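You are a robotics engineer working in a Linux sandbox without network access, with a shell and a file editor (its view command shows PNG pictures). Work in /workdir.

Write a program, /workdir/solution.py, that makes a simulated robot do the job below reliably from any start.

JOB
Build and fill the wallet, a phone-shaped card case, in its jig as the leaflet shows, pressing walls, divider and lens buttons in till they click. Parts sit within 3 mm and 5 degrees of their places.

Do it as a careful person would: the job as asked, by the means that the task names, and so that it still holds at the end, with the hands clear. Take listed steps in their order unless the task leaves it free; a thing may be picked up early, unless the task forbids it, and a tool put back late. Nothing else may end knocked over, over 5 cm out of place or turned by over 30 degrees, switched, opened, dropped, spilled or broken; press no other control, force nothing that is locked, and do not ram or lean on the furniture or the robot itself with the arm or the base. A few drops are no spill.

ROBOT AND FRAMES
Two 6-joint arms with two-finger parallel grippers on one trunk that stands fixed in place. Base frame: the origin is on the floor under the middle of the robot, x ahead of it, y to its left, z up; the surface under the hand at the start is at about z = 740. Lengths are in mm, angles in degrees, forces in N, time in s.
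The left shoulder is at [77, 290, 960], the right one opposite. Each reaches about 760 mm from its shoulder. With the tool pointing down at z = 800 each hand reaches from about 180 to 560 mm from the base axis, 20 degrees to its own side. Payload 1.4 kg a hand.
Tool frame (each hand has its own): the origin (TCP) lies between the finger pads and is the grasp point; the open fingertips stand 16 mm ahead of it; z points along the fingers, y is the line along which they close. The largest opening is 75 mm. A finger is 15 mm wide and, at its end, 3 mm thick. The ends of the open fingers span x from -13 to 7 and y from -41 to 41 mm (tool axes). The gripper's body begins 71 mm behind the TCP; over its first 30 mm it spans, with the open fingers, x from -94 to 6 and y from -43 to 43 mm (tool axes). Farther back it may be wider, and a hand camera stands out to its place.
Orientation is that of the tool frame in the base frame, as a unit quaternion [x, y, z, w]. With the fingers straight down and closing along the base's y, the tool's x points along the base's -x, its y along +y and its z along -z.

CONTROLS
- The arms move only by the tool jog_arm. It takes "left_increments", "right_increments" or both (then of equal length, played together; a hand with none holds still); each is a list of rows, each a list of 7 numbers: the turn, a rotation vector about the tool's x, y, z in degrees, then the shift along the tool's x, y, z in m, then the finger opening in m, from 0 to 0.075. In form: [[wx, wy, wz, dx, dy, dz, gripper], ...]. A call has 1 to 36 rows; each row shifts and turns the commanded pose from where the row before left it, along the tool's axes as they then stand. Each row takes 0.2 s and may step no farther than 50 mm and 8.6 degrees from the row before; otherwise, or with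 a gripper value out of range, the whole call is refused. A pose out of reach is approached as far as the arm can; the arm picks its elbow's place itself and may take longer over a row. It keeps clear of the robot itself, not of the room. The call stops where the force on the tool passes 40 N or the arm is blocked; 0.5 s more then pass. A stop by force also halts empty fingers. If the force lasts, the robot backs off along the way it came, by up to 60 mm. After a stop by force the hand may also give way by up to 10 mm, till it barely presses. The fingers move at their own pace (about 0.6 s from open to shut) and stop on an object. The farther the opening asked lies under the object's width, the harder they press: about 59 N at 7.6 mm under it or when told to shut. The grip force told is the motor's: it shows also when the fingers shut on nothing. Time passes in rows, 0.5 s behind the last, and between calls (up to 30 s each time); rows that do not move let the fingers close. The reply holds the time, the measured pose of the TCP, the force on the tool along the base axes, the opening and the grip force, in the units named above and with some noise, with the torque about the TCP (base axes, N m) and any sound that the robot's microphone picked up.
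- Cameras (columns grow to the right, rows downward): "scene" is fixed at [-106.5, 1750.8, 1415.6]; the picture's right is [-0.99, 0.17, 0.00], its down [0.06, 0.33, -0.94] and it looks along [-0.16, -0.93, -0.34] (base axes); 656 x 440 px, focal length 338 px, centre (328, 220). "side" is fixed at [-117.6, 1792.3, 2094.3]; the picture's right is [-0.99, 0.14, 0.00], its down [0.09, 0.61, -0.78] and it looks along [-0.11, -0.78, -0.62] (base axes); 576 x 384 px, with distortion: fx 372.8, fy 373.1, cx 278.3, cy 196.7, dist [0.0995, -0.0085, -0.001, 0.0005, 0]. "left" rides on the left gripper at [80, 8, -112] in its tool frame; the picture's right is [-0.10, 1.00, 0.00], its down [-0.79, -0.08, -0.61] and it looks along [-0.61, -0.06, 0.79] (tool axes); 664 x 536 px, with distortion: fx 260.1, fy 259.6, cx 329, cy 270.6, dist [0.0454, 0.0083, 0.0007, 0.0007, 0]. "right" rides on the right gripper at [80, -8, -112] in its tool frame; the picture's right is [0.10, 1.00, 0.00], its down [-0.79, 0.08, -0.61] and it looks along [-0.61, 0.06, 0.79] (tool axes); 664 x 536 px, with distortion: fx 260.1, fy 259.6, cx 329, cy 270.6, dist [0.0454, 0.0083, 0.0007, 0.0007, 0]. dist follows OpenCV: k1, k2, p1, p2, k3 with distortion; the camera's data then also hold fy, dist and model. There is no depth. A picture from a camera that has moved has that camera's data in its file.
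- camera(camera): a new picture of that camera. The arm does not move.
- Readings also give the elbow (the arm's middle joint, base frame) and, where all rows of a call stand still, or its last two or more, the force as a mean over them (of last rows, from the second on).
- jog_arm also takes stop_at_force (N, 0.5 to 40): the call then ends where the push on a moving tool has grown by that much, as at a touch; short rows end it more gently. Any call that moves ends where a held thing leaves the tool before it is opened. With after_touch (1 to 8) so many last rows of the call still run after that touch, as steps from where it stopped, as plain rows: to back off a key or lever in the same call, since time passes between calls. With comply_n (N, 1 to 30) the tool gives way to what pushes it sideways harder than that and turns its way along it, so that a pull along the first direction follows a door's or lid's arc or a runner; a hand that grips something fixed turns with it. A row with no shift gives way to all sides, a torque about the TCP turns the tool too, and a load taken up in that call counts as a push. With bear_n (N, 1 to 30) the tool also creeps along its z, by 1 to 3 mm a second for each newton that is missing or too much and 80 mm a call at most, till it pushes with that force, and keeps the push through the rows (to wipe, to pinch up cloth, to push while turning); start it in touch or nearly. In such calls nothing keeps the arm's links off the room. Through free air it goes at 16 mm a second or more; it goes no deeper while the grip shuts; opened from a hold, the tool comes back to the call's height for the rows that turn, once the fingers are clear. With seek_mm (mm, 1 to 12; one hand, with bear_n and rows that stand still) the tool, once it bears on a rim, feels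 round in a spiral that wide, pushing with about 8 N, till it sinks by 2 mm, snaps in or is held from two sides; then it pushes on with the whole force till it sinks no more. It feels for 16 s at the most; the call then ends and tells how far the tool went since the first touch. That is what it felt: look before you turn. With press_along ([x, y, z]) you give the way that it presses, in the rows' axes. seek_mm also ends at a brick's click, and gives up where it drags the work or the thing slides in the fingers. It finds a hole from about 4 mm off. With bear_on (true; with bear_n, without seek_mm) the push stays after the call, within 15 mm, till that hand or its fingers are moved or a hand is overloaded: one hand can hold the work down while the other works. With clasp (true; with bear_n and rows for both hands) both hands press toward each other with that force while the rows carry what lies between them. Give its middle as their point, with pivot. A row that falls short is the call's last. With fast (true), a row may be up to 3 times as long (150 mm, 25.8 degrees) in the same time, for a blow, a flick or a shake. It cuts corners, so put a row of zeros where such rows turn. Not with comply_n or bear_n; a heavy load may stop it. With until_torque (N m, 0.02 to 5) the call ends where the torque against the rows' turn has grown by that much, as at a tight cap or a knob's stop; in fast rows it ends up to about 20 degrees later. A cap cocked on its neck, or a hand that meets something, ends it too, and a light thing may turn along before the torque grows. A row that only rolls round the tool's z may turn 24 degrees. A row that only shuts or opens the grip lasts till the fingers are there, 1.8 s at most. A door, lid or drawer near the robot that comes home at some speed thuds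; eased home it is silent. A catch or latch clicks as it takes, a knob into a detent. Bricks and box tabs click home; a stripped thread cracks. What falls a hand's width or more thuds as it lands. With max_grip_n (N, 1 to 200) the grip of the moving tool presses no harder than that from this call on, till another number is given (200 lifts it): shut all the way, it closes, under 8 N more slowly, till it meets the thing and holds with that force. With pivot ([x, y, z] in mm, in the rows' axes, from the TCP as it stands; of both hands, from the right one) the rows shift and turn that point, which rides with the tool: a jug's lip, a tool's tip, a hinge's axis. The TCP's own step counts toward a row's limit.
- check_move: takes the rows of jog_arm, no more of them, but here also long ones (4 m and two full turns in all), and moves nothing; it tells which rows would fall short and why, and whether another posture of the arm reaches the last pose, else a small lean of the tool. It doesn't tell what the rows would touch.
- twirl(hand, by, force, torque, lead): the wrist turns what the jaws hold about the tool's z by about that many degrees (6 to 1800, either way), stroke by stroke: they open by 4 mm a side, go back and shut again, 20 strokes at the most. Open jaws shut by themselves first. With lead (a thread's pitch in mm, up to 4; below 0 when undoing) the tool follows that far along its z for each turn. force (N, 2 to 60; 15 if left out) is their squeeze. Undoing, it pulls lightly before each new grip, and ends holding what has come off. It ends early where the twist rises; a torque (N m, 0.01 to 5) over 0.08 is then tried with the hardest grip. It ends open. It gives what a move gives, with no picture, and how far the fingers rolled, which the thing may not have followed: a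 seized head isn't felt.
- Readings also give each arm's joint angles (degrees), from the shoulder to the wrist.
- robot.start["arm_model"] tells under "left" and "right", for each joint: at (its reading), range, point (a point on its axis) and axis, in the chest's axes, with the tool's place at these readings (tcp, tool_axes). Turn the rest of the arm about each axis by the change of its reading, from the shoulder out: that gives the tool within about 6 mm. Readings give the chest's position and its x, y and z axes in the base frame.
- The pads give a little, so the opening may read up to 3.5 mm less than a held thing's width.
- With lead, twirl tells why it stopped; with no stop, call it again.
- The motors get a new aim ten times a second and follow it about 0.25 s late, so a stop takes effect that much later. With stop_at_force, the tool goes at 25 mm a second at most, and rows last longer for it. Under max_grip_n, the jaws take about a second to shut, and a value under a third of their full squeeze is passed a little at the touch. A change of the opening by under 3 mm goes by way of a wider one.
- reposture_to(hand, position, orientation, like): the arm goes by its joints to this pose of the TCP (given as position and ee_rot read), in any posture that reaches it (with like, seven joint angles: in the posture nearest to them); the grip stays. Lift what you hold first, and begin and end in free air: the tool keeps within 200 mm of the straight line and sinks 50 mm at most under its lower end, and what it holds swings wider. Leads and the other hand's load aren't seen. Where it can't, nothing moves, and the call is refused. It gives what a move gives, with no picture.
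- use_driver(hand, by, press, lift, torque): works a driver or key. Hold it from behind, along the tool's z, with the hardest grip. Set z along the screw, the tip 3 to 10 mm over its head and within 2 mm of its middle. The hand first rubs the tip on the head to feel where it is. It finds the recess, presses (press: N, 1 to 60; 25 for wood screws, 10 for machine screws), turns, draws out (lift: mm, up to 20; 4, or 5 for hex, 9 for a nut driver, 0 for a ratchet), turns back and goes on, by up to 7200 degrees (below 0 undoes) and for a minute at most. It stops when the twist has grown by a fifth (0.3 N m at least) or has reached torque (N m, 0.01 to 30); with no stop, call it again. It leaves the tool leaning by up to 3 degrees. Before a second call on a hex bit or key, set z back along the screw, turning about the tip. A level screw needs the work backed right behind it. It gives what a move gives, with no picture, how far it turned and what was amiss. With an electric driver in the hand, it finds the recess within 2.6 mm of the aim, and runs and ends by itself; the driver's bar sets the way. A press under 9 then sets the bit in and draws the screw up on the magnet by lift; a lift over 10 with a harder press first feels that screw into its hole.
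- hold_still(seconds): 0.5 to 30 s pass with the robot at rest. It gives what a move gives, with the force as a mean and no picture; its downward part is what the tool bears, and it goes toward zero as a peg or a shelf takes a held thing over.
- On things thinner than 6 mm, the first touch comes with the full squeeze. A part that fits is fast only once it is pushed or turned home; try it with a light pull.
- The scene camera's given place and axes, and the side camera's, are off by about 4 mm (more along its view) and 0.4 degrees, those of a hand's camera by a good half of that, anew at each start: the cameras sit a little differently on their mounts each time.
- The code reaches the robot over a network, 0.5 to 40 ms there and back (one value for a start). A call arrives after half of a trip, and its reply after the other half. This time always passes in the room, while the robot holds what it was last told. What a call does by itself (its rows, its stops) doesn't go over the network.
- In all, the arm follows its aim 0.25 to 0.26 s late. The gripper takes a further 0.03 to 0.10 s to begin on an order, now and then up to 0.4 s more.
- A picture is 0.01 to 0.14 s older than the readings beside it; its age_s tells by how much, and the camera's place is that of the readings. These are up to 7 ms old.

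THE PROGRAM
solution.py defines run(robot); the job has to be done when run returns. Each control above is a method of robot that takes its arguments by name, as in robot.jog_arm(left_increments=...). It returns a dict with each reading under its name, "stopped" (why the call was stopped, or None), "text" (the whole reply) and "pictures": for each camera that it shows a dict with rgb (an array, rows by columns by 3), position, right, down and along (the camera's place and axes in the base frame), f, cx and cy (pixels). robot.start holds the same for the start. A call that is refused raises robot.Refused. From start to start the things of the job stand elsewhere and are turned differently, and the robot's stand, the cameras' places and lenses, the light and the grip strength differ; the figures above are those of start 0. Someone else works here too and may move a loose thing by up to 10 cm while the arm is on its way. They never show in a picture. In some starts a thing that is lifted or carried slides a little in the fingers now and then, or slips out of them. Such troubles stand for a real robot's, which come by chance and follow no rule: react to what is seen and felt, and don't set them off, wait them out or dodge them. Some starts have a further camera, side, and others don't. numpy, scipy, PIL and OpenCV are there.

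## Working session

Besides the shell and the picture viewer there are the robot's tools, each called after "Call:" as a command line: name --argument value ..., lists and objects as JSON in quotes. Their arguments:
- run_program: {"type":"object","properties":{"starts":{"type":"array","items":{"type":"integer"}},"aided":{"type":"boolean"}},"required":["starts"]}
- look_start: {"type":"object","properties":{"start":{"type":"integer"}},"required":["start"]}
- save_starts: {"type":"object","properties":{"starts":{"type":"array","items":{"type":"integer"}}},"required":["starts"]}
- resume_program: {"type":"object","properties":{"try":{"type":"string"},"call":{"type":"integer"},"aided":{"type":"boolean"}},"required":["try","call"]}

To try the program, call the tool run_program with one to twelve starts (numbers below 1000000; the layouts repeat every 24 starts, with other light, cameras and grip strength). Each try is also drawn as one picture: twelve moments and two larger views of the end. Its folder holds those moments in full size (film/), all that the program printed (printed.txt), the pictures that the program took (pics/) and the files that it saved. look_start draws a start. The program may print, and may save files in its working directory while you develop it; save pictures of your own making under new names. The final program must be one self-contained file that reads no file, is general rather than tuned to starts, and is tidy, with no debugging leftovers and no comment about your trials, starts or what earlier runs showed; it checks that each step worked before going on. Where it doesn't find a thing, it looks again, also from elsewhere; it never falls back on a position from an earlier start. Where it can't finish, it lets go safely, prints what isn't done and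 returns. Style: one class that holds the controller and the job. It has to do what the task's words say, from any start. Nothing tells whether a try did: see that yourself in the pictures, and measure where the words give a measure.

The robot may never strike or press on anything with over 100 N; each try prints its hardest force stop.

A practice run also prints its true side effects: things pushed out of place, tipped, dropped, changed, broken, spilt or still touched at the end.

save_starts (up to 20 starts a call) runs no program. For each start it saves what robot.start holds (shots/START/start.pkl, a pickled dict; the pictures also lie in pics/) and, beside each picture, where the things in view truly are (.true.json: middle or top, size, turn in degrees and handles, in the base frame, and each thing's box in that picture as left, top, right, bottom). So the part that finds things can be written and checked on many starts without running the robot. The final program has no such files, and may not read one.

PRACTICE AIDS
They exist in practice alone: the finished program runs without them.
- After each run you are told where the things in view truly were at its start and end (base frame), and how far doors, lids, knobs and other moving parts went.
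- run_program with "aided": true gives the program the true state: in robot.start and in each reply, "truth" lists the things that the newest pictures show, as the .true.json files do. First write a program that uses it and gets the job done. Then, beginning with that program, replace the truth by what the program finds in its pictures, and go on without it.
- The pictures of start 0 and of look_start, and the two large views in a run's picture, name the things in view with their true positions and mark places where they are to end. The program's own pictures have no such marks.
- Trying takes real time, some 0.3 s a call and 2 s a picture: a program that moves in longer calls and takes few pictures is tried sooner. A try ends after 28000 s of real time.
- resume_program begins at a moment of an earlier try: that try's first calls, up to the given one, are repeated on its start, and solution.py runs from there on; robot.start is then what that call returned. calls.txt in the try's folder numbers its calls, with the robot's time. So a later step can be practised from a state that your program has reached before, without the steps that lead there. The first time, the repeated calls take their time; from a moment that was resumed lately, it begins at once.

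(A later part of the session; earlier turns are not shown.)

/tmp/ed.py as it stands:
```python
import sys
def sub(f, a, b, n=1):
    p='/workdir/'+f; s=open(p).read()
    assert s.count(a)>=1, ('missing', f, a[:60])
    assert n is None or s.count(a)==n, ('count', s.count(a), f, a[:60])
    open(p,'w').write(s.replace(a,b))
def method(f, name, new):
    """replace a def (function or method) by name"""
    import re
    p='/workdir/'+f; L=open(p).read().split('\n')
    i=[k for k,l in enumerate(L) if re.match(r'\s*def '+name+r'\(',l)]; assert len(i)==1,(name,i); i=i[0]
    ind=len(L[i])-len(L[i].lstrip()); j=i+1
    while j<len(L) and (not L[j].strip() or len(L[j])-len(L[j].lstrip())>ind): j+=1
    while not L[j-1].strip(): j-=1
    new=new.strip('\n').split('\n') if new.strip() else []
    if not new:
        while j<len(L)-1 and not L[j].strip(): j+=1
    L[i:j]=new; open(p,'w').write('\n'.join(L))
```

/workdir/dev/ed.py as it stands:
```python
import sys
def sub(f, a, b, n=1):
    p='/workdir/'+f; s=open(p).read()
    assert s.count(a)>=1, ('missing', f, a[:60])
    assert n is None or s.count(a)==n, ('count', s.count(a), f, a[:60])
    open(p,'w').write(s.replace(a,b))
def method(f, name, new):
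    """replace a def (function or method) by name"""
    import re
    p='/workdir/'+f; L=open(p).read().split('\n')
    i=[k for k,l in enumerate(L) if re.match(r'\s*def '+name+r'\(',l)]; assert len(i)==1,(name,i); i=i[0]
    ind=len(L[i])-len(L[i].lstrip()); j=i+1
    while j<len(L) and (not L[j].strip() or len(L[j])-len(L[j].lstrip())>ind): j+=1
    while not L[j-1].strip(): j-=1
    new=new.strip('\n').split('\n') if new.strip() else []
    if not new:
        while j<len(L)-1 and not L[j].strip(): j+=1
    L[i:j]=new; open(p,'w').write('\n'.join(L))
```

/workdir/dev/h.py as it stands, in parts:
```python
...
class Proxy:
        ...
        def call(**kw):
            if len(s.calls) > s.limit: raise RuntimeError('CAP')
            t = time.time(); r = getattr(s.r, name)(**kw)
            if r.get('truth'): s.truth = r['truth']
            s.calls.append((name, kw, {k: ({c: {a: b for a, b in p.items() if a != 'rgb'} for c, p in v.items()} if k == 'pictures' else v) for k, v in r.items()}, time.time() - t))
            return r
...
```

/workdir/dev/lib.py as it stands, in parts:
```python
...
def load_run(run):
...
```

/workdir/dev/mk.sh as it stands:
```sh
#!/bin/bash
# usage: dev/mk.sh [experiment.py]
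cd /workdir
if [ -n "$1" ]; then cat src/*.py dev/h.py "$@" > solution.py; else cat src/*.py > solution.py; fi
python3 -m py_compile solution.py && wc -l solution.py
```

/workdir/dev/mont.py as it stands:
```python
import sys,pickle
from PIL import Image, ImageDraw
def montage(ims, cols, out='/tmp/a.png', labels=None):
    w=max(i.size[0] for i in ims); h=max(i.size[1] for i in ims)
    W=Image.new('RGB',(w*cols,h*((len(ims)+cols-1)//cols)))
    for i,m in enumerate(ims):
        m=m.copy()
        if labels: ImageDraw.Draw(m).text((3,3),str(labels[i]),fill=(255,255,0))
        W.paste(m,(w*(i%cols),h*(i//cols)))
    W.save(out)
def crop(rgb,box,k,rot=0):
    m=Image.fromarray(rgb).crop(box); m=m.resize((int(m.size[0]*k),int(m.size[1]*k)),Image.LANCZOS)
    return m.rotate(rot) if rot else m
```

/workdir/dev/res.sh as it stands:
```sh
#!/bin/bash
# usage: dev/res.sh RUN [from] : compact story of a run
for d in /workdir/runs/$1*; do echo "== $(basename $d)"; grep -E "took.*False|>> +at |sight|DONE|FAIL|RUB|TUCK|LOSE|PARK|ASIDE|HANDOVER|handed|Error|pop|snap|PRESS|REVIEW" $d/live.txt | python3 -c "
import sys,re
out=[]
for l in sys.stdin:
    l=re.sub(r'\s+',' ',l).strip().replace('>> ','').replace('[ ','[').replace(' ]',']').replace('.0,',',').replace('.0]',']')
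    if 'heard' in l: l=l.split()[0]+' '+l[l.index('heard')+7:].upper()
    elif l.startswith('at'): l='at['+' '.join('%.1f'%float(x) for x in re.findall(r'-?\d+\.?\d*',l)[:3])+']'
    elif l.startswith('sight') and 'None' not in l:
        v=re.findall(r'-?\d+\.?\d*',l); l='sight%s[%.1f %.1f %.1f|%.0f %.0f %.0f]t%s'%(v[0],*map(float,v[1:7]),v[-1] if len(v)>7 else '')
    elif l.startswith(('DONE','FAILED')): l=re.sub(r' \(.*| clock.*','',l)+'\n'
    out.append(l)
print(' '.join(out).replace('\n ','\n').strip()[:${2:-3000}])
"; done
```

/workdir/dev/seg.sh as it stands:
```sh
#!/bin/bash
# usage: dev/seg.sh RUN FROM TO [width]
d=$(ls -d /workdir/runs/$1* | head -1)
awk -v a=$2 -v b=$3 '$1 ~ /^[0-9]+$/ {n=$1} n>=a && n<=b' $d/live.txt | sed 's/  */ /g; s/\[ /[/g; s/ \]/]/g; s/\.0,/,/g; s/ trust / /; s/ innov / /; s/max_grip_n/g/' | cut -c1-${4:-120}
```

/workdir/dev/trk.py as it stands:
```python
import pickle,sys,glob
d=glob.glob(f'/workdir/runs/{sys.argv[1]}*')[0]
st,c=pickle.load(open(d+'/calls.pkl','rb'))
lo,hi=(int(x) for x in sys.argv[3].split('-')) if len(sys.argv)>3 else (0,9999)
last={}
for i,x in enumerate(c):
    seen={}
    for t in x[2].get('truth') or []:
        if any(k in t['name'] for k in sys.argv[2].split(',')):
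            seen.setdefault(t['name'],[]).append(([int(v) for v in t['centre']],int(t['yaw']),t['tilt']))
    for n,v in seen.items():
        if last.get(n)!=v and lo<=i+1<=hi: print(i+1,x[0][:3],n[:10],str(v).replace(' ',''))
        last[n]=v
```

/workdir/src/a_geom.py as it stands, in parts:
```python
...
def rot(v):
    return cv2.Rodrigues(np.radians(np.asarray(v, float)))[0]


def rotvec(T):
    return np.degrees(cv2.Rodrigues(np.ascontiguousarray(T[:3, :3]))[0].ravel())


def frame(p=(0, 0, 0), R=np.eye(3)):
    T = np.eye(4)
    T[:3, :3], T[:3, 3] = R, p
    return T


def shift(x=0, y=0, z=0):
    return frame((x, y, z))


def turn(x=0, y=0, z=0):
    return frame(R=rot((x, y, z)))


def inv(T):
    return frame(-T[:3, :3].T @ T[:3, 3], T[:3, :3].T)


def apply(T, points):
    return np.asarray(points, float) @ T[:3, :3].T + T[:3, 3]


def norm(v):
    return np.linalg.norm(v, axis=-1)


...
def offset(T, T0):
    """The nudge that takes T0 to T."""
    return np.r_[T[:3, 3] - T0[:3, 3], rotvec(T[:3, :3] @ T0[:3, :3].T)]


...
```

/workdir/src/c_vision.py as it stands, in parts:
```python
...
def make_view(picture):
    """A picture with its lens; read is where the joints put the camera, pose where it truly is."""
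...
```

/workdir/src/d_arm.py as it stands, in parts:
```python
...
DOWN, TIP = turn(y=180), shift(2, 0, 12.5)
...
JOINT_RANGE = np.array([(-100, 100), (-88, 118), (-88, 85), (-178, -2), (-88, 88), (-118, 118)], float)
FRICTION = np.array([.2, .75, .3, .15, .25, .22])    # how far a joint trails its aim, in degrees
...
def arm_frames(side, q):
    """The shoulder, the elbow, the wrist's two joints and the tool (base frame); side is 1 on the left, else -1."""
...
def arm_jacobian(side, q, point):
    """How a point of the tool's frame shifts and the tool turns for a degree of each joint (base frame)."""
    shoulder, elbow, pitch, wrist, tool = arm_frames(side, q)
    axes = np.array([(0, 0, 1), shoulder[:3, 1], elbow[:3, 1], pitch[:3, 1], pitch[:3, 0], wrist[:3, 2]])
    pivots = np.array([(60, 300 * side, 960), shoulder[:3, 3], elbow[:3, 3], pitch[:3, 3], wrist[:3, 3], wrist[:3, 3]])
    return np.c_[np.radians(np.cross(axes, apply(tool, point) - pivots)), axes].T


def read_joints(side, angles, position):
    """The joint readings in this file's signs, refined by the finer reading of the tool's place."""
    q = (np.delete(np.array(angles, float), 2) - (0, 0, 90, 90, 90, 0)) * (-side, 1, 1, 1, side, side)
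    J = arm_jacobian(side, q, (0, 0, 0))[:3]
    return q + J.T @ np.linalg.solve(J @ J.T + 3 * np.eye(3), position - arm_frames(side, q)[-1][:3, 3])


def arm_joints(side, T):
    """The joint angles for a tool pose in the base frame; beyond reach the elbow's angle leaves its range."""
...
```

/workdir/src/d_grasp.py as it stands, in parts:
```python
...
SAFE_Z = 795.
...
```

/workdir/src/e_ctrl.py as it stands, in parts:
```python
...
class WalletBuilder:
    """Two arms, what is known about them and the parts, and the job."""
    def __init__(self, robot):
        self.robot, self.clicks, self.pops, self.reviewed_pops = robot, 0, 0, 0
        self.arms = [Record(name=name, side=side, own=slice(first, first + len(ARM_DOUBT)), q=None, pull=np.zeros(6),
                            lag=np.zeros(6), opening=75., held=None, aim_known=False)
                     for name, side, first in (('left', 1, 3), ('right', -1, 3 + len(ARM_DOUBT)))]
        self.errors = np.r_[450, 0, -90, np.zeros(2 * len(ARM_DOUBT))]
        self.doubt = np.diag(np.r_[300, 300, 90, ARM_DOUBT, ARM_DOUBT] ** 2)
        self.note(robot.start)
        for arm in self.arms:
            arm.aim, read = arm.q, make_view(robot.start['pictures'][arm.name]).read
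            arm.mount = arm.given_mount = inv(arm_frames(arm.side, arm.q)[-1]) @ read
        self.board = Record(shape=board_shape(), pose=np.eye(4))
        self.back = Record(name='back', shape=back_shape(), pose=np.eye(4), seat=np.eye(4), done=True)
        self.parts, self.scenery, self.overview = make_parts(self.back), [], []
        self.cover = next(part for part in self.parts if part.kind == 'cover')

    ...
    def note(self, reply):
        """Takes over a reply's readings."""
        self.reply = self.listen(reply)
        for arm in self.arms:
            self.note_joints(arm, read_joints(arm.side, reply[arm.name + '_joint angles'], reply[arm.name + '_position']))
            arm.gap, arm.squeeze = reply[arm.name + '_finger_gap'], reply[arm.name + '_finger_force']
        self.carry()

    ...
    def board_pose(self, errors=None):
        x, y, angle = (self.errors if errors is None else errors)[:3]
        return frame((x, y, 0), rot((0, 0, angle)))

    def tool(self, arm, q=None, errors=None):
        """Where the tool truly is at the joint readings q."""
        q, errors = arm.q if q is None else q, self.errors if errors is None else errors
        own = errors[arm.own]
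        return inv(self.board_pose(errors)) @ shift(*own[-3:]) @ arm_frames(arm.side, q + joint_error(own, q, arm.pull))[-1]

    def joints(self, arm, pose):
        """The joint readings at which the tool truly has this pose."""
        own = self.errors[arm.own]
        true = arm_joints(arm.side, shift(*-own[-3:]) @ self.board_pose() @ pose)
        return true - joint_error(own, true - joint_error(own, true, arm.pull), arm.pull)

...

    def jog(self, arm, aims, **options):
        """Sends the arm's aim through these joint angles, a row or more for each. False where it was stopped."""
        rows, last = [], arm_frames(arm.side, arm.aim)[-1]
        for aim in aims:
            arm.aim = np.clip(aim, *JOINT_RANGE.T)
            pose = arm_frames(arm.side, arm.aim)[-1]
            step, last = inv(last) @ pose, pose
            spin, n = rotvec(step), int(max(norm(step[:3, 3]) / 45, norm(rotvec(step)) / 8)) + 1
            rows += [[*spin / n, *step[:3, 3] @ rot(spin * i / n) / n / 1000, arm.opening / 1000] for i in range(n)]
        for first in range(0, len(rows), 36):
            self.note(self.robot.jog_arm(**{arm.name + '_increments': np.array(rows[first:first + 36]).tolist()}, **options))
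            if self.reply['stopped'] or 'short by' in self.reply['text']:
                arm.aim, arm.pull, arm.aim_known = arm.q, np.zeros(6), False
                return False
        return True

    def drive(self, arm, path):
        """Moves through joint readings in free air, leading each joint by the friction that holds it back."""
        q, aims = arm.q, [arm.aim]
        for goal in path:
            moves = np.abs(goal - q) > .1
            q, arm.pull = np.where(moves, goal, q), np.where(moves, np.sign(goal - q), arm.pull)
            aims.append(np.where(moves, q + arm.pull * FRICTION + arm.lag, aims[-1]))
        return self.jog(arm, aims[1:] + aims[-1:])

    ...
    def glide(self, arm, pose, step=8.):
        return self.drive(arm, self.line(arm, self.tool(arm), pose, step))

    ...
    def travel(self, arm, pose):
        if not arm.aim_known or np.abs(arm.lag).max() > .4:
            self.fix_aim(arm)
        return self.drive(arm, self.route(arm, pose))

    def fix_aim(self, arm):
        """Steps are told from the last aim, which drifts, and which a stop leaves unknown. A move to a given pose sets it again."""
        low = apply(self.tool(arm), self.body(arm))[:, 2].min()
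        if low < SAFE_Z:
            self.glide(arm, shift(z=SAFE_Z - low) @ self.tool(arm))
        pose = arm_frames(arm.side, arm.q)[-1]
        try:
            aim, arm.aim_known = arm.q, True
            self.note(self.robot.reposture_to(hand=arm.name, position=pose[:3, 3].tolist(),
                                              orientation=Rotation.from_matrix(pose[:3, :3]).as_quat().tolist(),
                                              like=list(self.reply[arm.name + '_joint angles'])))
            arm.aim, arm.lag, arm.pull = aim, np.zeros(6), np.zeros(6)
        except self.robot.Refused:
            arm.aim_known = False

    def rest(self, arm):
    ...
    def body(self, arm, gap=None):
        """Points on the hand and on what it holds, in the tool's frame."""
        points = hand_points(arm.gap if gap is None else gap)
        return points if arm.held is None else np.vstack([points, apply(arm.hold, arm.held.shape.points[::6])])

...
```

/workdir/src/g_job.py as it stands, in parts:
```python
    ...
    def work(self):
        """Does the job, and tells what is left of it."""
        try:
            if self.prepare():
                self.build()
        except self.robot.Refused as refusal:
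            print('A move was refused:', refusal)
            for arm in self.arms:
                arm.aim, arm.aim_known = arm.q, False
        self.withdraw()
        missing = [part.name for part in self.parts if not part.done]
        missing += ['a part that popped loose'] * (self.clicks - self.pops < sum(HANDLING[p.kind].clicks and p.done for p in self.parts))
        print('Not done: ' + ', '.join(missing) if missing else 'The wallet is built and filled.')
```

```bash
cd /workdir && dev/res.sh 031 3000
```

```text
== 031_start0
PARK 37 far long wall at[-0.5 -0.3 -1.7] sight109[0.3 0.4 0.1|0 -0 0]t0 DONE 109 insert
sight158[0.7 -0.8 0.6|-2 -1 0]t0 TUCK 158 1 sight178[0.3 -0.6 0.3|-1 1 -0]t0 DONE 178 red sim
sight224[-1.1 1.0 1.3|-1 -0 0]t0 TUCK 224 1 sight246[-4.4 2.0 1.5|-0 -0 -4]t0 took 283 False gap 33.4 took 323 False gap 32.6 took 362 False gap 33.6 took 400 False gap 33.0 took 438 False gap 42.6 if len(s.calls) > s.limit: raise RuntimeError('CAP') RuntimeError: CAP
== 031_start11
at[-1.0 -0.8 -0.5] at[-0.9 -0.1 -1.0] at[-0.2 0.4 -1.9] sight87[-0.1 -0.1 0.0|0 0 -0]t0 DONE 87 insert
if len(s.calls) > s.limit: raise RuntimeError('CAP') RuntimeError: CAP
```

```bash
cd /workdir && dev/seg.sh 031_start11 87 140 125 | grep -v refit | cut -c1-110 | head -75
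```

```text
87 look r 0.77 [3.83 -0.63 -0.56 -0.74 -0.89 0.35]
>> follow 87 back [-0.19 -0.18 -0.14]
>> sight 87 [-0.11 -0.11 0.02 0.19 0.05 -0.2] ([474, 1, 754.0], -90, 0)
>> DONE 87 insert ([474, 1, 754.0], -90, 0) clock 189.8
KEEP k1 87
>> TAKE 87 red sim left cost 6.8 open 28 21 grip [0. 0. -1.3] tilt 23 
88 jog r 16 tip [395.62 -218.87 947.74] F [2. 0. 1.2] gap 10.0 0.0 
89 jog l 14 tip [-56.94 -87.84 778.53] F [0.3 -0.3 1.5] gap 28.0 0.1 
90 look l 0.70 [1.03 -0.5 -0.17 -0.19 -0.11 -0.01]
91 jog l 4 tip [-54.61 -88.13 763.35] F [0.2 1.1 1.2] gap 28.0 0.1 
92 look l 0.69 [-0.64 0.31 -0.16 0.01 0.03 0.04]
93 jog l 9 tip [-53.27 -89.19 758.83] F [-1. 1.3 -0.1] gap 28.0 0.1 
94 jog l 9 tip [-53.37 -88.96 760.38] F [-0.3 0. 0.] gap 28.0 0.1 
95 look l 0.69 [0.47 -0.29 -0.05 -0.02 -0. -0.11]
 converge True 3 0.56
96 jog l 1 {'g': 6} tip [-52.6 -88.52 760.43] F [0.5 0.3 -0.5] gap 14.4 7.2 
97 jog l 1 {'g': 18} tip [-52.6 -88.52 760.43] F [-1.2 0.1 0.9] gap 14.2 15.1 
98 jog l 6 tip [-53.08 -87.8 781.68] F [-0.7 -0.7 -1.7] gap 14.2 15.3 
99 look l 0.68 [0.79 0.09 0.32 0.08 0. -0.05]
>> measure 99 True changed [-0.25 0. -0. 0.01 0.02 -0.03]
>> took 99 True gap 14.2 [0.55 0. -0.3 0.02 0.21 -0.03]
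100 jog l 15 tip [52.54 18. 777.16] F [-2.2 0.8 1.6] gap 14.2 15.7 
101 jog r 17 tip [105.03 -72.35 840.93] F [0.3 -1.6 0.] gap 10.0 0.0 
102 look r 0.75 [1.62 0.23 -1.74 -0.45 -0.53 0.21]
103 look l 0.73 [-0.34 -0.54 -0.55 -0.08 0.03 0.06]
104 jog r 17 tip [395.11 -219.48 948.1] F [2. 0.2 1.5] gap 10.0 0.1 
>> measure 104 True True False changed [0.06 0.04 0. 0.02 -0.02 0.06]
105 look l 0.74 [0.02 -0.02 -0.02 0.02 0. -0.]
>> follow 105 insert [-0.3 -0.76 -0.38]
106 jog l 9 tip [53.87 17.76 762.66] F [0. 0.3 0.1] gap 14.2 14.9 
107 jog l 9 tip [54.98 16.94 764.69] F [3. -2.7 -0.6] gap 14.2 15.4 
108 jog l 9 tip [55.83 16.63 766.41] F [-4.8 2.6 0.1] gap 14.2 14.6 
109 jog l 9 tip [53.99 16.99 765.44] F [2.6 -1.6 -0.2] gap 14.2 15.5 
110 jog l 9 tip [54.83 17.42 766.35] F [-0.8 -0.4 0.3] gap 14.2 15.0 
111 jog l 9 tip [55.84 17.68 767.02] F [0.8 -0.5 -0.8] gap 14.2 15.3 
112 jog l 9 tip [55.1 16.21 762.78] F [2.6 -1.8 1.3] gap 14.2 15.1 
113 jog l 9 tip [54.86 13.86 762.41] F [-4.4 2.9 0.] gap 14.2 14.7 
114 jog l 9 tip [55.57 15.14 763.54] F [-5. 2.3 0.3] gap 14.2 14.7 
115 jog l 9 tip [54.38 16.82 765.26] F [1.9 -0.3 0.1] gap 14.2 15.6 
116 jog l 9 tip [52.66 16.29 763.08] F [-2.9 1.1 0.8] gap 14.2 14.9 
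117 jog l 9 tip [55.1 18.12 765.73] F [1.6 -1.2 0.1] gap 14.2 15.3 
118 jog l 9 tip [55.91 16.94 764.49] F [-2.5 1.6 0.] gap 14.2 15.1 
119 jog l 9 tip [55.28 17.91 765.16] F [3.8 -0.8 -0.8] gap 14.2 15.5 
120 jog l 9 tip [55.57 17.79 765.56] F [2.6 -1.4 0.4] gap 14.2 14.7 
121 jog l 9 tip [54.67 17.41 767.04] F [1.9 -0.7 0.4] gap 14.2 15.3 
122 jog l 9 tip [53.98 17.54 763.59] F [2. -0.6 -0.7] gap 14.2 14.7 
123 jog l 9 tip [53.18 15.22 763.68] F [-3. 1.4 -0.9] gap 14.2 15.6 
124 jog l 9 tip [54.28 17.35 765.6] F [1.8 -1.1 -0.6] gap 14.2 15.4 
125 jog l 9 tip [55.3 15.62 764.69] F [-0.6 1.2 -0.6] gap 14.2 15.2 
126 jog l 9 tip [53.96 17.07 764.96] F [1.6 -1.4 -0.4] gap 14.2 15.0 
127 jog l 9 tip [55.75 16.29 764.99] F [-1.2 1. -0.7] gap 14.2 15.1 
128 jog l 9 tip [54.9 14.03 763.21] F [-5.3 3. 0.4] gap 14.2 14.9 
129 jog l 9 tip [55.61 17.4 766.19] F [-2.3 0.9 0.8] gap 14.2 15.5 
130 jog l 9 tip [55.76 16.59 763.14] F [4.2 -1.9 0.9] gap 14.2 15.1 
131 jog l 9 tip [54.92 17.11 766.01] F [-1. 0.6 -0.4] gap 14.2 15.1 
132 jog l 9 tip [56.12 19.74 768.66] F [1.4 -0.1 0.6] gap 14.2 15.3 
133 jog l 9 tip [54.4 16.93 763.45] F [-1.3 0.5 -1.3] gap 14.2 14.7 
134 jog l 9 tip [55.51 17.4 765.] F [-2.3 1.1 0.3] gap 14.2 14.9 
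135 jog l 9 tip [54.97 18.31 765.71] F [2.2 -1.2 0.2] gap 14.2 15.6 
136 jog l 9 tip [55.88 18.76 767.35] F [-3.8 1.6 0.1] gap 14.2 15.7 
137 jog l 9 tip [57.03 20.7 770.48] F [3.7 -1.9 -0.4] gap 14.2 15.0 
138 jog l 9 tip [55.45 19.97 767.9] F [-1.6 0.2 0.1] gap 14.2 14.8 
139 jog l 9 tip [57.54 19.46 768.52] F [3.5 -2.2 -1.] gap 14.2 15.3 
140 jog l 9 tip [58.25 20.21 768.22] F [-3. 2.6 -0.6] gap 14.2 14.9 
```

```bash
cd /workdir && dev/seg.sh 031_start0 205 250 125 | grep -v refit | cut -c1-110; python3 dev/trk.py 031_start0 green 200-260
```

```text
205 jog r 9 tip [50.34 -1.53 766.03] F [2.2 0.9 -0.3] gap 14.1 16.3 stops so far: 1
206 jog r 9 tip [51.83 -0.57 765.5] F [4. 3.1 -0.1] gap 14.1 16.5 stops so far: 1
207 jog r 9 tip [50.4 -2.61 763.96] F [2.8 1.7 -0.2] gap 14.1 15.7 stops so far: 1
208 jog r 9 tip [49.49 1.31 763.25] F [0.7 0.9 0.5] gap 14.1 16.6 stops so far: 1
209 jog r 9 tip [51.13 -3.69 764.62] F [-4. -1.6 1.1] gap 14.1 16.9 stops so far: 1
210 jog r 9 tip [51.04 -0.59 764.07] F [-1.1 -0.7 -1.1] gap 14.1 16.3 stops so far: 1
211 jog r 9 tip [49.93 -2.3 765.49] F [-5.9 -3.5 0.7] gap 14.1 16.1 stops so far: 1
212 jog r 9 tip [50.16 -1.25 763.79] F [5.8 3. 0.4] gap 14.1 16.6 stops so far: 1
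213 look r 0.59 [-0.02 -0.08 -0.11 -0.08 -0. 0.07]
 converge True 13 0.50
>> hover 200 213 True [-0.25 0.07 3.2 -0.05 0.09 -0.]
214 jog r 1 tip [50.03 -1.32 763.65] F [3.3 1.9 -0.4] gap 21.1 0.1 stops so far: 1
215 jog r 7 tip [50.85 -2.44 787.45] F [-0.7 -0.3 -0.8] gap 21.1 0.1 stops so far: 1
216 jog r 3 tip [51.39 -0.82 804.71] F [8.6 3.1 -1.3] gap 12.2 0.1 stops so far: 1
218 jog r 10 tip [38.01 5.75 797.69] F [3.3 2.2 -0.9] gap 10.2 0.1 stops so far: 1
219 look r 0.64 [-0.76 0.91 0.79 -0.07 0.12 0.09]
220 jog r 10 tip [46.17 -5.59 801.15] F [3.1 1.3 -1.2] gap 10.2 0.0 stops so far: 1
221 look r 0.65 [0.26 0.78 0.59 -0.07 0.01 0.13]
222 jog r 17 tip [393.39 -260.81 945.17] F [0.8 -0.6 1.3] gap 10.2 0.0 stops so far: 1
223 jog l 17 tip [54.59 2.68 804.37] F [-1.3 1.1 0.] gap 10.9 0.1 stops so far: 1
224 look l 0.69 [0.14 0.4 -0.21 -0.23 0.21 -0.23]
>> follow 224 insert [0.56 -0. 0.07]
>> sight 224 [-1.1 0.96 1.32 -1.04 -0.39 0.06] ([523, 3, 757.0], -90, 0)
>> TUCK 224 1
225 jog l 17 tip [-284.17 -278. 946.1] F [1.5 -0.7 1.8] gap 10.9 0.0 stops so far: 1
226 jog r 18 tip [51.08 -1.52 775.36] F [-1. -0.5 0.7] gap 19.4 0.1 stops so far: 1
227 look r 0.71 [2.29 0.67 0.58 -0.27 -0.12 -0.2]
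228 jog r 9 tip [51.55 -0.06 763.97] F [-0.2 -1. 0.2] gap 19.4 0.0 stops so far: 1
229 jog r 9 tip [49.84 -0.87 769.9] F [-3.9 -2. -0.6] gap 19.4 0.1 stops so far: 1
230 jog r 9 tip [51.48 -1.96 764.4] F [-4.5 -2.3 -0.3] gap 19.4 0.0 stops so far: 1
231 jog r 9 tip [49.49 -0.14 769.06] F [0.1 0. 0.] gap 19.4 0.1 stops so far: 1
232 look r 0.70 [0.09 0.01 0.05 -0.06 -0.07 -0.03]
 converge True 5 0.96
233 jog r 5 tip [50.06 -0.99 762.95] F [-0.4 0.5 1.8] gap 19.4 0.0 stops so far: 1
>> land 227 233 Fz 1.8 clicks 0 0 [0.78 -0.58 0.44]
234 jog r 1 {'g': 6} tip [49.98 -0.5 763.25] F [5.7 3.2 2.9] gap 14.4 6.7 stops so far: 1
235 jog r 1 {'g': 6} tip [50.08 -0.7 762.85] F [3.6 2.6 3.6] gap 14.4 7.3 stops so far: 1
236 jog r 1 {'g': 6} tip [50.08 -0.7 762.85] F [3.1 1.2 2.5] gap 14.4 6.8 stops so far: 1
237 jog r 1 {'g': 6} tip [50.08 -0.7 762.85] F [3.6 1.9 3.5] gap 14.4 7.6 stops so far: 1
238 jog r 7 tip [49.41 0.95 789.63] F [1.7 0.6 -0.8] gap 14.4 6.6 stops so far: 1
239 jog r 10 tip [39.74 10.72 810.16] F [-1.7 -0.7 0.5] gap 10.6 0.0 stopped in row 7 (right hand): the held t
240 look r 0.75 [0.01 -0.16 0.59 0.15 0.03 -0.15]
242 jog r 9 tip [45.56 -3.92 800.5] F [3.6 1.9 -0.9] gap 10.6 0.0 stops so far: 1
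243 look r 0.74 [0.13 0.06 0.35 -0.02 -0.02 -0.04]
244 jog r 17 tip [392.07 -260.32 949.53] F [2.2 0.6 0.4] gap 10.6 0.0 stops so far: 1
245 jog l 17 tip [52.22 5.91 803.18] F [-2.6 1.8 0.6] gap 10.9 0.0 stops so far: 1
246 look l 0.73 [-0.04 -0.27 -0.02 -0.07 0.19 -0.09]
>> follow 246 insert [0.76 0.1 0.27]
>> sight 246 [-4.44 2.04 1.51 -0.22 -0.31 -4.02] ([525, 7, 757.0], -94, 0)
247 jog l 16 tip [2.69 6.33 794.82] F [0.2 -0.2 0.7] gap 10.9 0.0 stops so far: 1
248 look l 0.80 [0.04 -0.45 -0.33 -0.21 -0.05 0.04]
249 jog l 9 tip [-17.83 -39.72 798.08] F [3.9 -2.3 -0.7] gap 10.9 0.0 stops so far: 1
250 look l 0.78 [0.49 0.92 0.35 0.06 -0.03 0.15]
>> find 250 green sim 2 0.66/0.85 lean 0 [49. 0. 757.] ([525, 7, 757.0], -94, 0)
>> TAKE 250 green sim right cost 14.8 open 28 21 grip [0. 0. -1.3] tilt 30 
201 jog green sim  [([525,1,759],-90,0)]
202 jog green sim  [([524,1,760],-90,0)]
203 jog green sim  [([525,1,759],-90,0)]
205 jog green sim  [([523,4,761],-90,0)]
206 jog green sim  [([523,3,761],-90,0)]
207 jog green sim  [([522,3,759],-89,1)]
208 jog green sim  [([526,4,758],-90,0)]
209 jog green sim  [([520,4,760],-89,1)]
210 jog green sim  [([523,4,760],-90,0)]
211 jog green sim  [([523,4,761],-90,0)]
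212 jog green sim  [([523,4,759],-90,0)]
214 jog green sim  [([523,3,757],-90,0)]
229 jog green sim  [([522,3,757],-91,3)]
233 jog green sim  [([522,3,757],-92,3)]
234 jog green sim  [([524,3,757],-90,4)]
238 jog green sim  [([525,3,782],-90,4)]
239 jog green sim  [([525,7,757],-94,0)]
256 jog green sim  [([526,7,757],-94,0)]
260 jog green sim  [([526,8,757],-94,0)]
```

```bash
cd /workdir
dev/seg.sh 031_start11 140 348 125 | grep -E ">>|converge" | cut -c1-110 | head -24; cat > /tmp/d.py <<'E'
exec(open('dev/lib.py').read())
import sys
def rocks(run,arm):
    d,S,C=load_run(run); side=1 if arm=='left' else -1
    def pose(r): return frame(r[arm+'_position'],Rotation.from_quat(r[arm+'_ee_rot']).as_matrix())
    T=pose(S); out=[]
    for i,(name,kw,r,dt) in enumerate(C,1):
        if name=='reposture_to' and kw['hand']==arm: T=frame(kw['position'],Rotation.from_quat(kw['orientation']).as_matrix())
        if name=='jog_arm' and arm+'_increments' in kw:
            rows=kw[arm+'_increments']; A=[]
            for row in rows: T=T@frame(np.array(row[3:6])*1000,rot(row[:3])); A.append(arm_joints(side,T))
            q=read_joints(side,r[arm+'_joint angles'],r[arm+'_position'])
            out.append((i,len(rows),np.array(A),q))
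            if r['stopped']: T=pose(r)
    return out
if __name__=='__main__' and len(sys.argv)>3:
    a,b=map(int,sys.argv[3].split('-'))
    for i,n,A,q in rocks(sys.argv[1],sys.argv[2]):
        if a<=i<=b: print(i,n,'aim',A[-1],'q-aim',q-A[-1],'sw',np.sign(A[0]-A[-1]).astype(int) if n==9 else '')
E
cp /tmp/d.py dev/rocks.py; python3 dev/rocks.py 031_start11 left 106-120;  python3 dev/rocks.py 031_start0 right 226-232
```

```text
 converge False 41 12.06
>> hover 105 146 False [1.94 4.23 8.47 0.7 -0.39 -0.12]
 converge False 41 19.37
>> hover 146 187 False [3.66 6.81 15.05 1.18 -0.62 -0.08]
 converge False 41 16.48
>> hover 187 228 False [4.69 5.8 15.42 1.03 -0.73 -0.07]
 converge False 41 19.15
>> hover 228 269 False [5.92 6.74 15.66 0.69 -0.53 -0.18]
>> measure 273 True True True changed [-0.03 -0.03 0.05 -0.02 -0.51 -0.01]
 converge False 41 29.75
>> hover 273 314 False [6.04 10.45 14.38 0.8 -0.24 -0.03]
 n = s.n(); ok = super().hover_over(arm, goal); log('>> hover', n, s.n(), ok, misplaced(arm.held, goal)); retu
 return self.converge(arm, lambda: np.abs(offset(self.tool(arm) @ hold, pose @ hold) / within).max(),
 File "solution.py", line 2005, in converge
 n = s.n(); ok = super().converge(arm, miss, *a)
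 File "solution.py", line 1215, in converge
106 9 aim [-32.89  61.95 -33.76 -40.77 -18.35 -56.8 ] q-aim [ 0.11  0.41 -0.25 -0.07  0.05 -0.01] sw [-1 -1  1  1  1 -1]
107 9 aim [-32.93  61.84 -33.64 -40.76 -18.37 -56.8 ] q-aim [-0.02  0.13 -0.05 -0.21  0.15  0.3 ] sw [-1 -1  1  1  1 -1]
108 9 aim [-32.91  61.85 -33.62 -40.71 -18.41 -56.89] q-aim [-0.04  0.03 -0.27  0.02 -0.11  0.29] sw [-1 -1  1  1  1 -1]
109 9 aim [-32.89  61.88 -33.54 -40.74 -18.36 -56.94] q-aim [ 0.08 -0.28  0.41 -0.48 -0.04  0.04] sw [-1 -1  1  1  1 -1]
110 9 aim [-32.92  62.   -33.68 -40.61 -18.35 -56.91] q-aim [ 0.1  -0.16 -0.1  -0.19 -0.16  0.31] sw [-1 -1  1  1  1 -1]
111 9 aim [-32.94  62.05 -33.63 -40.61 -18.3  -56.97] q-aim [ 0.04  0.05 -0.84  0.34 -0.2   0.07] sw [-1 -1  1  1  1 -1]
112 9 aim [-32.94  62.02 -33.45 -40.77 -18.26 -56.94] q-aim [-0.03  0.09 -0.05 -0.33 -0.13 -0.07] sw [-1 -1  1  1  1 -1]
113 9 aim [-32.91  61.98 -33.48 -40.68 -18.25 -56.87] q-aim [-0.15  0.18 -0.1   0.07 -0.17  0.07] sw [-1 -1  1  1  1 -1]
114 9 aim [-32.86  61.93 -33.49 -40.74 -18.23 -56.87] q-aim [-0.25  0.12 -0.11 -0.14  0.03  0.37] sw [-1 -1  1  1  1 -1]
115 9 aim [-32.8   61.91 -33.49 -40.72 -18.28 -56.96] q-aim [-0.04 -0.13  0.06 -0.31 -0.13  0.36] sw [-1 -1  1  1  1 -1]
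116 9 aim [-32.81  61.98 -33.54 -40.65 -18.26 -57.01] q-aim [ 0.06  0.03  0.15 -0.25 -0.05  0.32] sw [-1 -1  1  1  1 -1]
117 9 aim [-32.86  61.97 -33.61 -40.62 -18.27 -57.04] q-aim [-0.03  0.32 -0.96  0.36 -0.02  0.05] sw [-1 -1  1  1  1 -1]
118 9 aim [-32.86  61.88 -33.42 -40.78 -18.29 -56.98] q-aim [-0.1   0.44 -0.88  0.26 -0.19  0.17] sw [-1 -1  1  1  1 -1]
119 9 aim [-32.84  61.79 -33.24 -40.87 -18.25 -56.97] q-aim [-0.07  0.54 -1.24  0.48 -0.05  0.08] sw [-1 -1  1  1  1 -1]
120 9 aim [-32.83  61.69 -33.06 -40.99 -18.27 -56.94] q-aim [-0.11  0.51 -1.26  0.47 -0.04  0.14] sw [-1 -1  1  1  1 -1]
226 22 aim [ 32.14  68.43 -47.44 -36.69  19.57  58.75] q-aim [ 0.02 -0.86 -0.06  0.   -0.28 -0.25] sw 
228 9 aim [ 32.28  67.57 -45.8  -39.21  19.36  58.58] q-aim [-0.09  0.26  0.47 -0.44 -0.17  0.13] sw [-1  1 -1 -1  1 -1]
229 9 aim [ 32.3   67.49 -45.96 -39.04  19.41  58.54] q-aim [-0.02 -0.11  0.18  0.18  0.08  0.26] sw [-1  1 -1 -1  1 -1]
230 9 aim [ 32.3   67.55 -45.98 -39.13  19.37  58.47] q-aim [-0.08 -0.05  1.18 -0.57  0.03  0.03] sw [-1  1 -1 -1  1 -1]
231 9 aim [ 32.31  67.57 -46.17 -38.96  19.36  58.5 ] q-aim [-0.08  0.26 -0.31  0.37  0.22  0.2 ] sw [-1  1 -1 -1  1 -1]
```

```bash
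cd /workdir && cat > /tmp/d.py <<'E'
exec(open('dev/lib.py').read())
d,S,C=load_run('031_start11'); arm='left'
def pose(r): return frame(r[arm+'_position'],Rotation.from_quat(r[arm+'_ee_rot']).as_matrix())
models={'mine':lambda w,v:frame(v,rot(w)),
 'r3_4':lambda w,v:frame(np.round(v,1),rot(np.round(w,2))),
 'r.1deg':lambda w,v:frame(np.round(v,1),rot(np.round(w,1))),
 'after':lambda w,v:frame(rot(w)@v,rot(w))}
for name_,f in models.items():
  T=pose(S); E=[]
  for i,(name,kw,r,dt) in enumerate(C,1):
    if name=='reposture_to' and kw['hand']==arm: T=frame(kw['position'],Rotation.from_quat(kw['orientation']).as_matrix())
    if name=='jog_arm' and arm+'_increments' in kw:
        for row in kw[arm+'_increments']: T=T@f(np.array(row[:3]),np.array(row[3:6])*1000)
        if i>105 and len(kw[arm+'_increments'])==9: E.append(offset(pose(r),T))
  print(name_); print(np.array([np.mean(E[k:k+8],0) for k in (0,8,16,24,32,48,80,120,160,200)]) if name_=='mine' else np.array([np.mean(E[k:k+8],0) for k in (0,32,80,200)]))
print(np.array(C[119][1]['left_increments'])*[1,1,1,1000,1000,1000,1])
print([l for l in C[119][2]['text'].split('\n') if not l.startswith(('left_','right_','truth'))])
E
python3 /tmp/d.py | cut -c1-400
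```

```text
mine
[[ 0.76 -0.69  0.3  -0.17 -0.08  0.1 ]
 [ 1.01 -1.81  0.85 -0.15 -0.08  0.11]
 [ 1.37 -1.99  1.64 -0.1   0.08  0.05]
 [ 2.35 -3.58  3.04 -0.22 -0.04 -0.  ]
 [ 2.34 -4.    4.14 -0.24  0.1   0.06]
 [ 1.05 -1.94  2.25 -0.05  0.33  0.12]
 [ 4.5  -2.09  5.61 -0.44  0.35  0.24]
 [ 4.8  -0.89  5.01 -0.09  0.58  0.49]
 [ 7.9  -0.65  6.19 -0.16  0.62  0.76]
 [ 8.47 -5.16  4.89 -0.28  0.82  0.56]]
r3_4
[[ 0.14 -0.63 -0.19 -0.08 -0.07 -0.06]
 [ 0.07 -0.1   0.32  0.02 -0.01  0.02]
 [ 0.25  0.04  0.73 -0.08 -0.07  0.02]
 [-0.04 -0.08 -0.17 -0.01 -0.1   0.  ]]
r.1deg
[[-4.49 -1.84 -1.64 -0.3   0.93 -1.07]
 [-4.86 -1.17 -1.24 -4.36  3.33 -3.04]
 [-4.75 -1.23 -1.34 -6.16  8.35 -4.18]
 [-5.38 -2.5  -4.77 -8.97 21.59 -5.08]]
after
[[140.47  46.51 -39.95  -0.17  -0.08   0.1 ]
 [171.8   46.22 -23.37  -0.24   0.1    0.06]
 [218.7   52.99  -2.51  -0.44   0.35   0.24]
 [334.14  61.2   45.82  -0.28   0.82   0.56]]
[[-0.23  0.51  1.24 -4.85 -3.39 -6.99  0.  ]
 [ 0.02 -0.05 -0.12  0.44  0.29  0.64  0.  ]
 [ 0.35 -0.94 -2.18  8.55  5.3  11.96  0.  ]
 [-0.02  0.05  0.12 -0.46 -0.29 -0.63  0.  ]
 [-0.27  0.74  1.72 -6.73 -4.45 -9.28  0.  ]
 [ 0.02 -0.05 -0.12  0.45  0.29  0.64  0.  ]
 [ 0.2  -0.54 -1.25  4.9   3.09  6.84  0.  ]
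 [-0.02  0.05  0.12 -0.46 -0.29 -0.63  0.  ]
 [-0.07  0.19  0.45 -1.78 -1.15 -2.45  0.  ]]
['clock: 259.1', "left joints allow a turn about the tool's z of: [60.0, -180.0]", 'chest position: [-0.0, -0.2, 960.0]', 'chest axes: [[1.0, 0.0, 0.0], [0.0, 1.0, 0.0], [0.0, 0.0, 1.0]]']
```

```bash
cd /workdir
sed -i 's|T=T@frame(np.array(row\[3:6\])\*1000,rot(row\[:3\]))|T=T@frame(np.round(np.array(row[3:6])*1000,1),rot(np.round(row[:3],2)))|' dev/rocks.py && cat > /tmp/d.py <<'E'
import sys; sys.argv=['x']
exec(open('dev/rocks.py').read())
for run in ('025_start3','029_start7','030_start1','030_start5','031_start0','031_start11'):
  for arm in ('left','right'):
    R=rocks(run,arm); side=1 if arm=='left' else -1
    rk=[(A,q) for i,n,A,q in R if n==9 and np.abs(A[0]-A[1]).max()<.2 and np.abs(A[2]-A[3]).max()<.2 and np.abs(A[1]-A[2]).min()>.5]
    if len(rk)<15: continue
    E=np.array([q-A[-1] for A,q in rk]); S=np.array([np.sign(A[0]-A[-1]) for A,q in rk])
    P=np.array([arm_jacobian(side,q,(2,0,12.5))[:3]@(q-A[-1]) for A,q in rk])
    fr=[[] for _ in range(6)]
    for k,(i,n,A,q) in enumerate(R):
        if n>=10 and k:
            for j in range(6):
                dq=np.diff(A[:,j]); m=dq[np.abs(dq)>.02]
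                if len(m)>2 and abs(m[-3:].sum())>1.5 and (np.sign(m[-3:])==np.sign(m[-1])).all(): fr[j].append((np.sign(m[-1]),A[-1,j]-q[j]))
    F=[(np.median([e for s,e in f if s>0] or [0])-np.median([e for s,e in f if s<0] or [0]))/2 for f in fr]
    print(run,arm[0],len(rk),'fric',np.array(F),'mean',E.mean(0),'bysign',(E*S).mean(0),'sd',E.std(0),'tip',P.std(0))
E
python3 /tmp/d.py | sed 's/  */ /g; s/\[ /[/g; s/ \]/]/g; s/0\././g'
```

```text
025_start3 l 213 fric [.15 .52 .44 .36 .35 .23] mean [.05 -1.72 -.73 1.78 -1.46 -.06] bysign [-.05 1.49 -.71 -1.38 -1.46 .06] sd [.1 1.05 .56 1.06 1.12 .11] tip [1.77 4.25 1.59]
025_start3 r 86 fric [.16 .58 .26 .14 .32 .26] mean [-. .12 .08 .01 -.02 .01] bysign [. -.04 -.06 -.07 -.02 -.03] sd [.08 .14 .19 .22 .11 .14] tip [.9 .73 1.1]
029_start7 l 53 fric [.18 .54 .42 .25 .32 .2] mean [-.02 .16 .11 -. -.02 .04] bysign [.02 .12 -.1 -.03 -.02 -.05] sd [.06 .17 .26 .2 .13 .11] tip [.94 .93 1.61]
029_start7 r 182 fric [.19 .7 .32 .25 .3 .27] mean [-.02 .08 .02 .07 -.02 .02] bysign [.02 .02 -.03 -.08 -.02 -.03] sd [.07 .16 .23 .21 .1 .11] tip [.96 .65 1.56]
030_start1 l 19 fric [.11 .57 .48 .29 .43 .24] mean [-. -.06 -.04 .02 -.01 .04] bysign [. .09 -.05 -.13 -.01 -.07] sd [.09 .19 .32 .31 .11 .11] tip [1.47 .98 1.94]
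030_start1 r 454 fric [.17 .66 .17 .25 .38 .21] mean [-. -.17 -.09 .19 -.01 .02] bysign [. -.01 -.06 .03 -.01 -.03] sd [.08 .38 .31 .46 .13 .12] tip [2.36 .66 3.36]
030_start5 l 56 fric [.17 .43 .34 .25 .27 .29] mean [.01 .07 .13 -.03 -.08 .01] bysign [-.01 .03 -.1 -.04 -.08 -.02] sd [.08 .18 .4 .27 .09 .11] tip [.9 .79 1.63]
030_start5 r 157 fric [.15 .55 .39 .16 .32 .24] mean [-. .04 .04 .06 -.03 .02] bysign [. -.05 -.03 . -.03 -.03] sd [.07 .16 .2 .21 .1 .11] tip [.86 .66 1.08]
031_start0 l 51 fric [.45 .53 .49 .37 .36 .32] mean [.02 .64 -.75 .19 .18 -.08] bysign [-.02 -.33 -.55 .11 .18 .06] sd [.14 .54 .85 .39 .17 .14] tip [2.31 .89 2.66]
031_start0 r 130 fric [.19 .66 .48 .08 .32 .36] mean [-. -.52 -.13 -.42 .06 .1] bysign [. -.09 -.02 .22 .06 -.11] sd [.06 .52 .38 .4 .32 .11] tip [3.43 2.26 6.5]
031_start11 l 249 fric [.37 .73 .6 .1 .4 .29] mean [-.03 .01 .06 -.06 .04 .01] bysign [.03 -. .04 -.05 .04 -.01] sd [.07 .18 .4 .29 .12 .1] tip [1.06 .8 1.85]
```

```bash
cd /workdir && cat > /tmp/p.py <<'E'
exec(open('dev/ed.py').read())
C='src/e_ctrl.py'
method(C,'jog','''
    def jog(self, arm, aims, **options):
        """Sends the arm's aim through these joint angles, a row or more for each. False where it was stopped. The robot
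        rounds each row, so they are rounded here, and the next row makes up for it."""
        rows = []
        for aim in aims:
            arm.aim = np.clip(aim, *JOINT_RANGE.T)
            pose = arm_frames(arm.side, arm.aim)[-1]
            way = offset(pose, arm.sent)
            for left in range(int(max(norm(way[:3]) / 45, norm(way[3:]) / 8)) + 1, 0, -1):
                step = inv(arm.sent) @ pose
                spin, move = (rotvec(step) / left).round(2), (step[:3, 3] / left).round(1)
                arm.sent = arm.sent @ frame(move, rot(spin))
                rows.append([*spin, *move / 1000, arm.opening / 1000])
        for first in range(0, len(rows), 36):
            self.note(self.robot.jog_arm(**{arm.name + '_increments': np.array(rows[first:first + 36]).tolist()}, **options))
            if self.reply['stopped'] or 'short by' in self.reply['text']:
                self.forget_aim(arm)
                return False
        return True

    def forget_aim(self, arm):
        arm.aim, arm.sent, arm.pull, arm.aim_known = arm.q, arm_frames(arm.side, arm.q)[-1], np.zeros(6), False
''')
method(C,'fix_aim','''
    def fix_aim(self, arm):
        """Steps are told from the last aim, which a stop leaves unknown; a move to a given pose sets it again."""
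        low = apply(self.tool(arm), self.body(arm))[:, 2].min()
        if low < SAFE_Z:
            self.glide(arm, shift(z=SAFE_Z - low) @ self.tool(arm))
        self.forget_aim(arm)
        try:
            self.note(self.robot.reposture_to(hand=arm.name, position=arm.sent[:3, 3].tolist(),
                                              orientation=Rotation.from_matrix(arm.sent[:3, :3]).as_quat().tolist(),
                                              like=list(self.reply[arm.name + '_joint angles'])))
        except self.robot.Refused:
            return
        arm.aim_known = True
''')
sub(C,"if not arm.aim_known or np.abs(arm.lag).max() > .4:","if not arm.aim_known:")
sub(C,"""            arm.aim, read = arm.q, make_view(robot.start['pictures'][arm.name]).read
""","""            self.forget_aim(arm)
            read = make_view(robot.start['pictures'][arm.name]).read
""")
sub(C,"""q=None, pull=np.zeros(6),
                            lag=np.zeros(6), opening=75., held=None, aim_known=False)""","""q=None,
                            lag=np.zeros(6), opening=75., held=None)""")
sub('src/g_job.py',"                arm.aim, arm.aim_known = arm.q, False\n","                self.forget_aim(arm)\n")
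E
python3 /tmp/p.py; grep -n "arm.pull" src/e_ctrl.py | head -3
cat > dev/e19.py <<'E'
def experiment(robot):
    w = WalletBuilder(robot); rng = np.random.default_rng(1); D = []
    def rec(tag, arm, q0, goal): D.append((tag, arm.name, k, q0, goal, arm.q, arm.aim)); pickle.dump(D, open('D.pkl', 'wb'))
    def rock(arm, S, goal, amp, n=8, extra=.25):
        m = np.zeros(6); m[S] = 1; base = np.where(m > 0, goal, arm.aim)
        w.jog(arm, [base + m * (FRICTION + extra) * s * (-1) ** (i // 2) for i, s in enumerate(np.linspace(*amp, n))] + [base])
    for arm in w.arms:
        w.travel(arm, inv(w.board_pose()) @ shift(250, 340 * arm.side, 960) @ DOWN)
    for k, (arm, x, y, tilt) in enumerate(((w.arms[0], 490, 0, 23), (w.arms[1], 380, -100, 0))):
        pose = inv(w.board_pose()) @ shift(x, y, 830) @ turn(y=-tilt) @ DOWN
        w.travel(arm, pose); c = w.joints(arm, pose); w.rock(arm, pose, (2, 0, 12.5))
        for tag, amp, n, extra in (('rockA', (1.4, .5), 8, .25), ('rockB', (1.3, .3), 12, .5), ('rockC', (1, .6), 4, .35)):
            for _ in range(10):
                q0, goal = arm.q, arm.q.copy(); goal[3:] = c[3:] + rng.uniform(-.3, .3, 3); rock(arm, [3, 4, 5], goal, amp, n, extra); rec(tag, arm, q0, goal)
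        m = np.array((0, 0, 0, 1, 1, 1.))
        for tag, rows in (('way1', (1.2, 1.2, 0, 0)), ('way2', (1.4, 1.4, .9, .6, .3, 0, 0))):
            for _ in range(10):
                q0, goal = arm.q, arm.q.copy(); goal[3:] = c[3:] + rng.uniform(-.3, .3, 3)
                w.jog(arm, [np.where(m > 0, goal + FRICTION - r, arm.aim) for r in rows]); rec(tag, arm, q0, goal)
        for _ in range(10):
            q0 = arm.q; w.jog(arm, [arm.aim + .08 * m] * 2); rec('step', arm, q0, q0 + .08 * m)
        w.rock(arm, pose, (2, 0, 12.5)); m = np.eye(6)[1]
        for tag, rows in (('sh1', (2.2, 2.2, .7, .35, 0, 0)), ('sh2', (2.2, 2.2, 0, 0))):
            for _ in range(10):
                q0, goal = arm.q, arm.q.copy(); goal[1] = c[1] + rng.uniform(-.2, .2)
                w.jog(arm, [np.where(m > 0, goal + FRICTION - r, arm.aim) for r in rows]); rec(tag, arm, q0, goal)
        for _ in range(12):
            q0 = arm.q; w.jog(arm, [arm.aim + .07 * m] * 2); rec('shstep', arm, q0, q0 + .07 * m)
        w.travel(arm, inv(w.board_pose()) @ shift(250, 340 * arm.side, 960) @ DOWN)
E
dev/mk.sh dev/e19.py
```

```text
69:        return inv(self.board_pose(errors)) @ shift(*own[-3:]) @ arm_frames(arm.side, q + joint_error(own, q, arm.pull))[-1]
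75:        return true - joint_error(own, true - joint_error(own, true, arm.pull), arm.pull)
236:        arm.aim, arm.sent, arm.pull, arm.aim_known = arm.q, arm_frames(arm.side, arm.q)[-1], np.zeros(6), False
2135 solution.py
```

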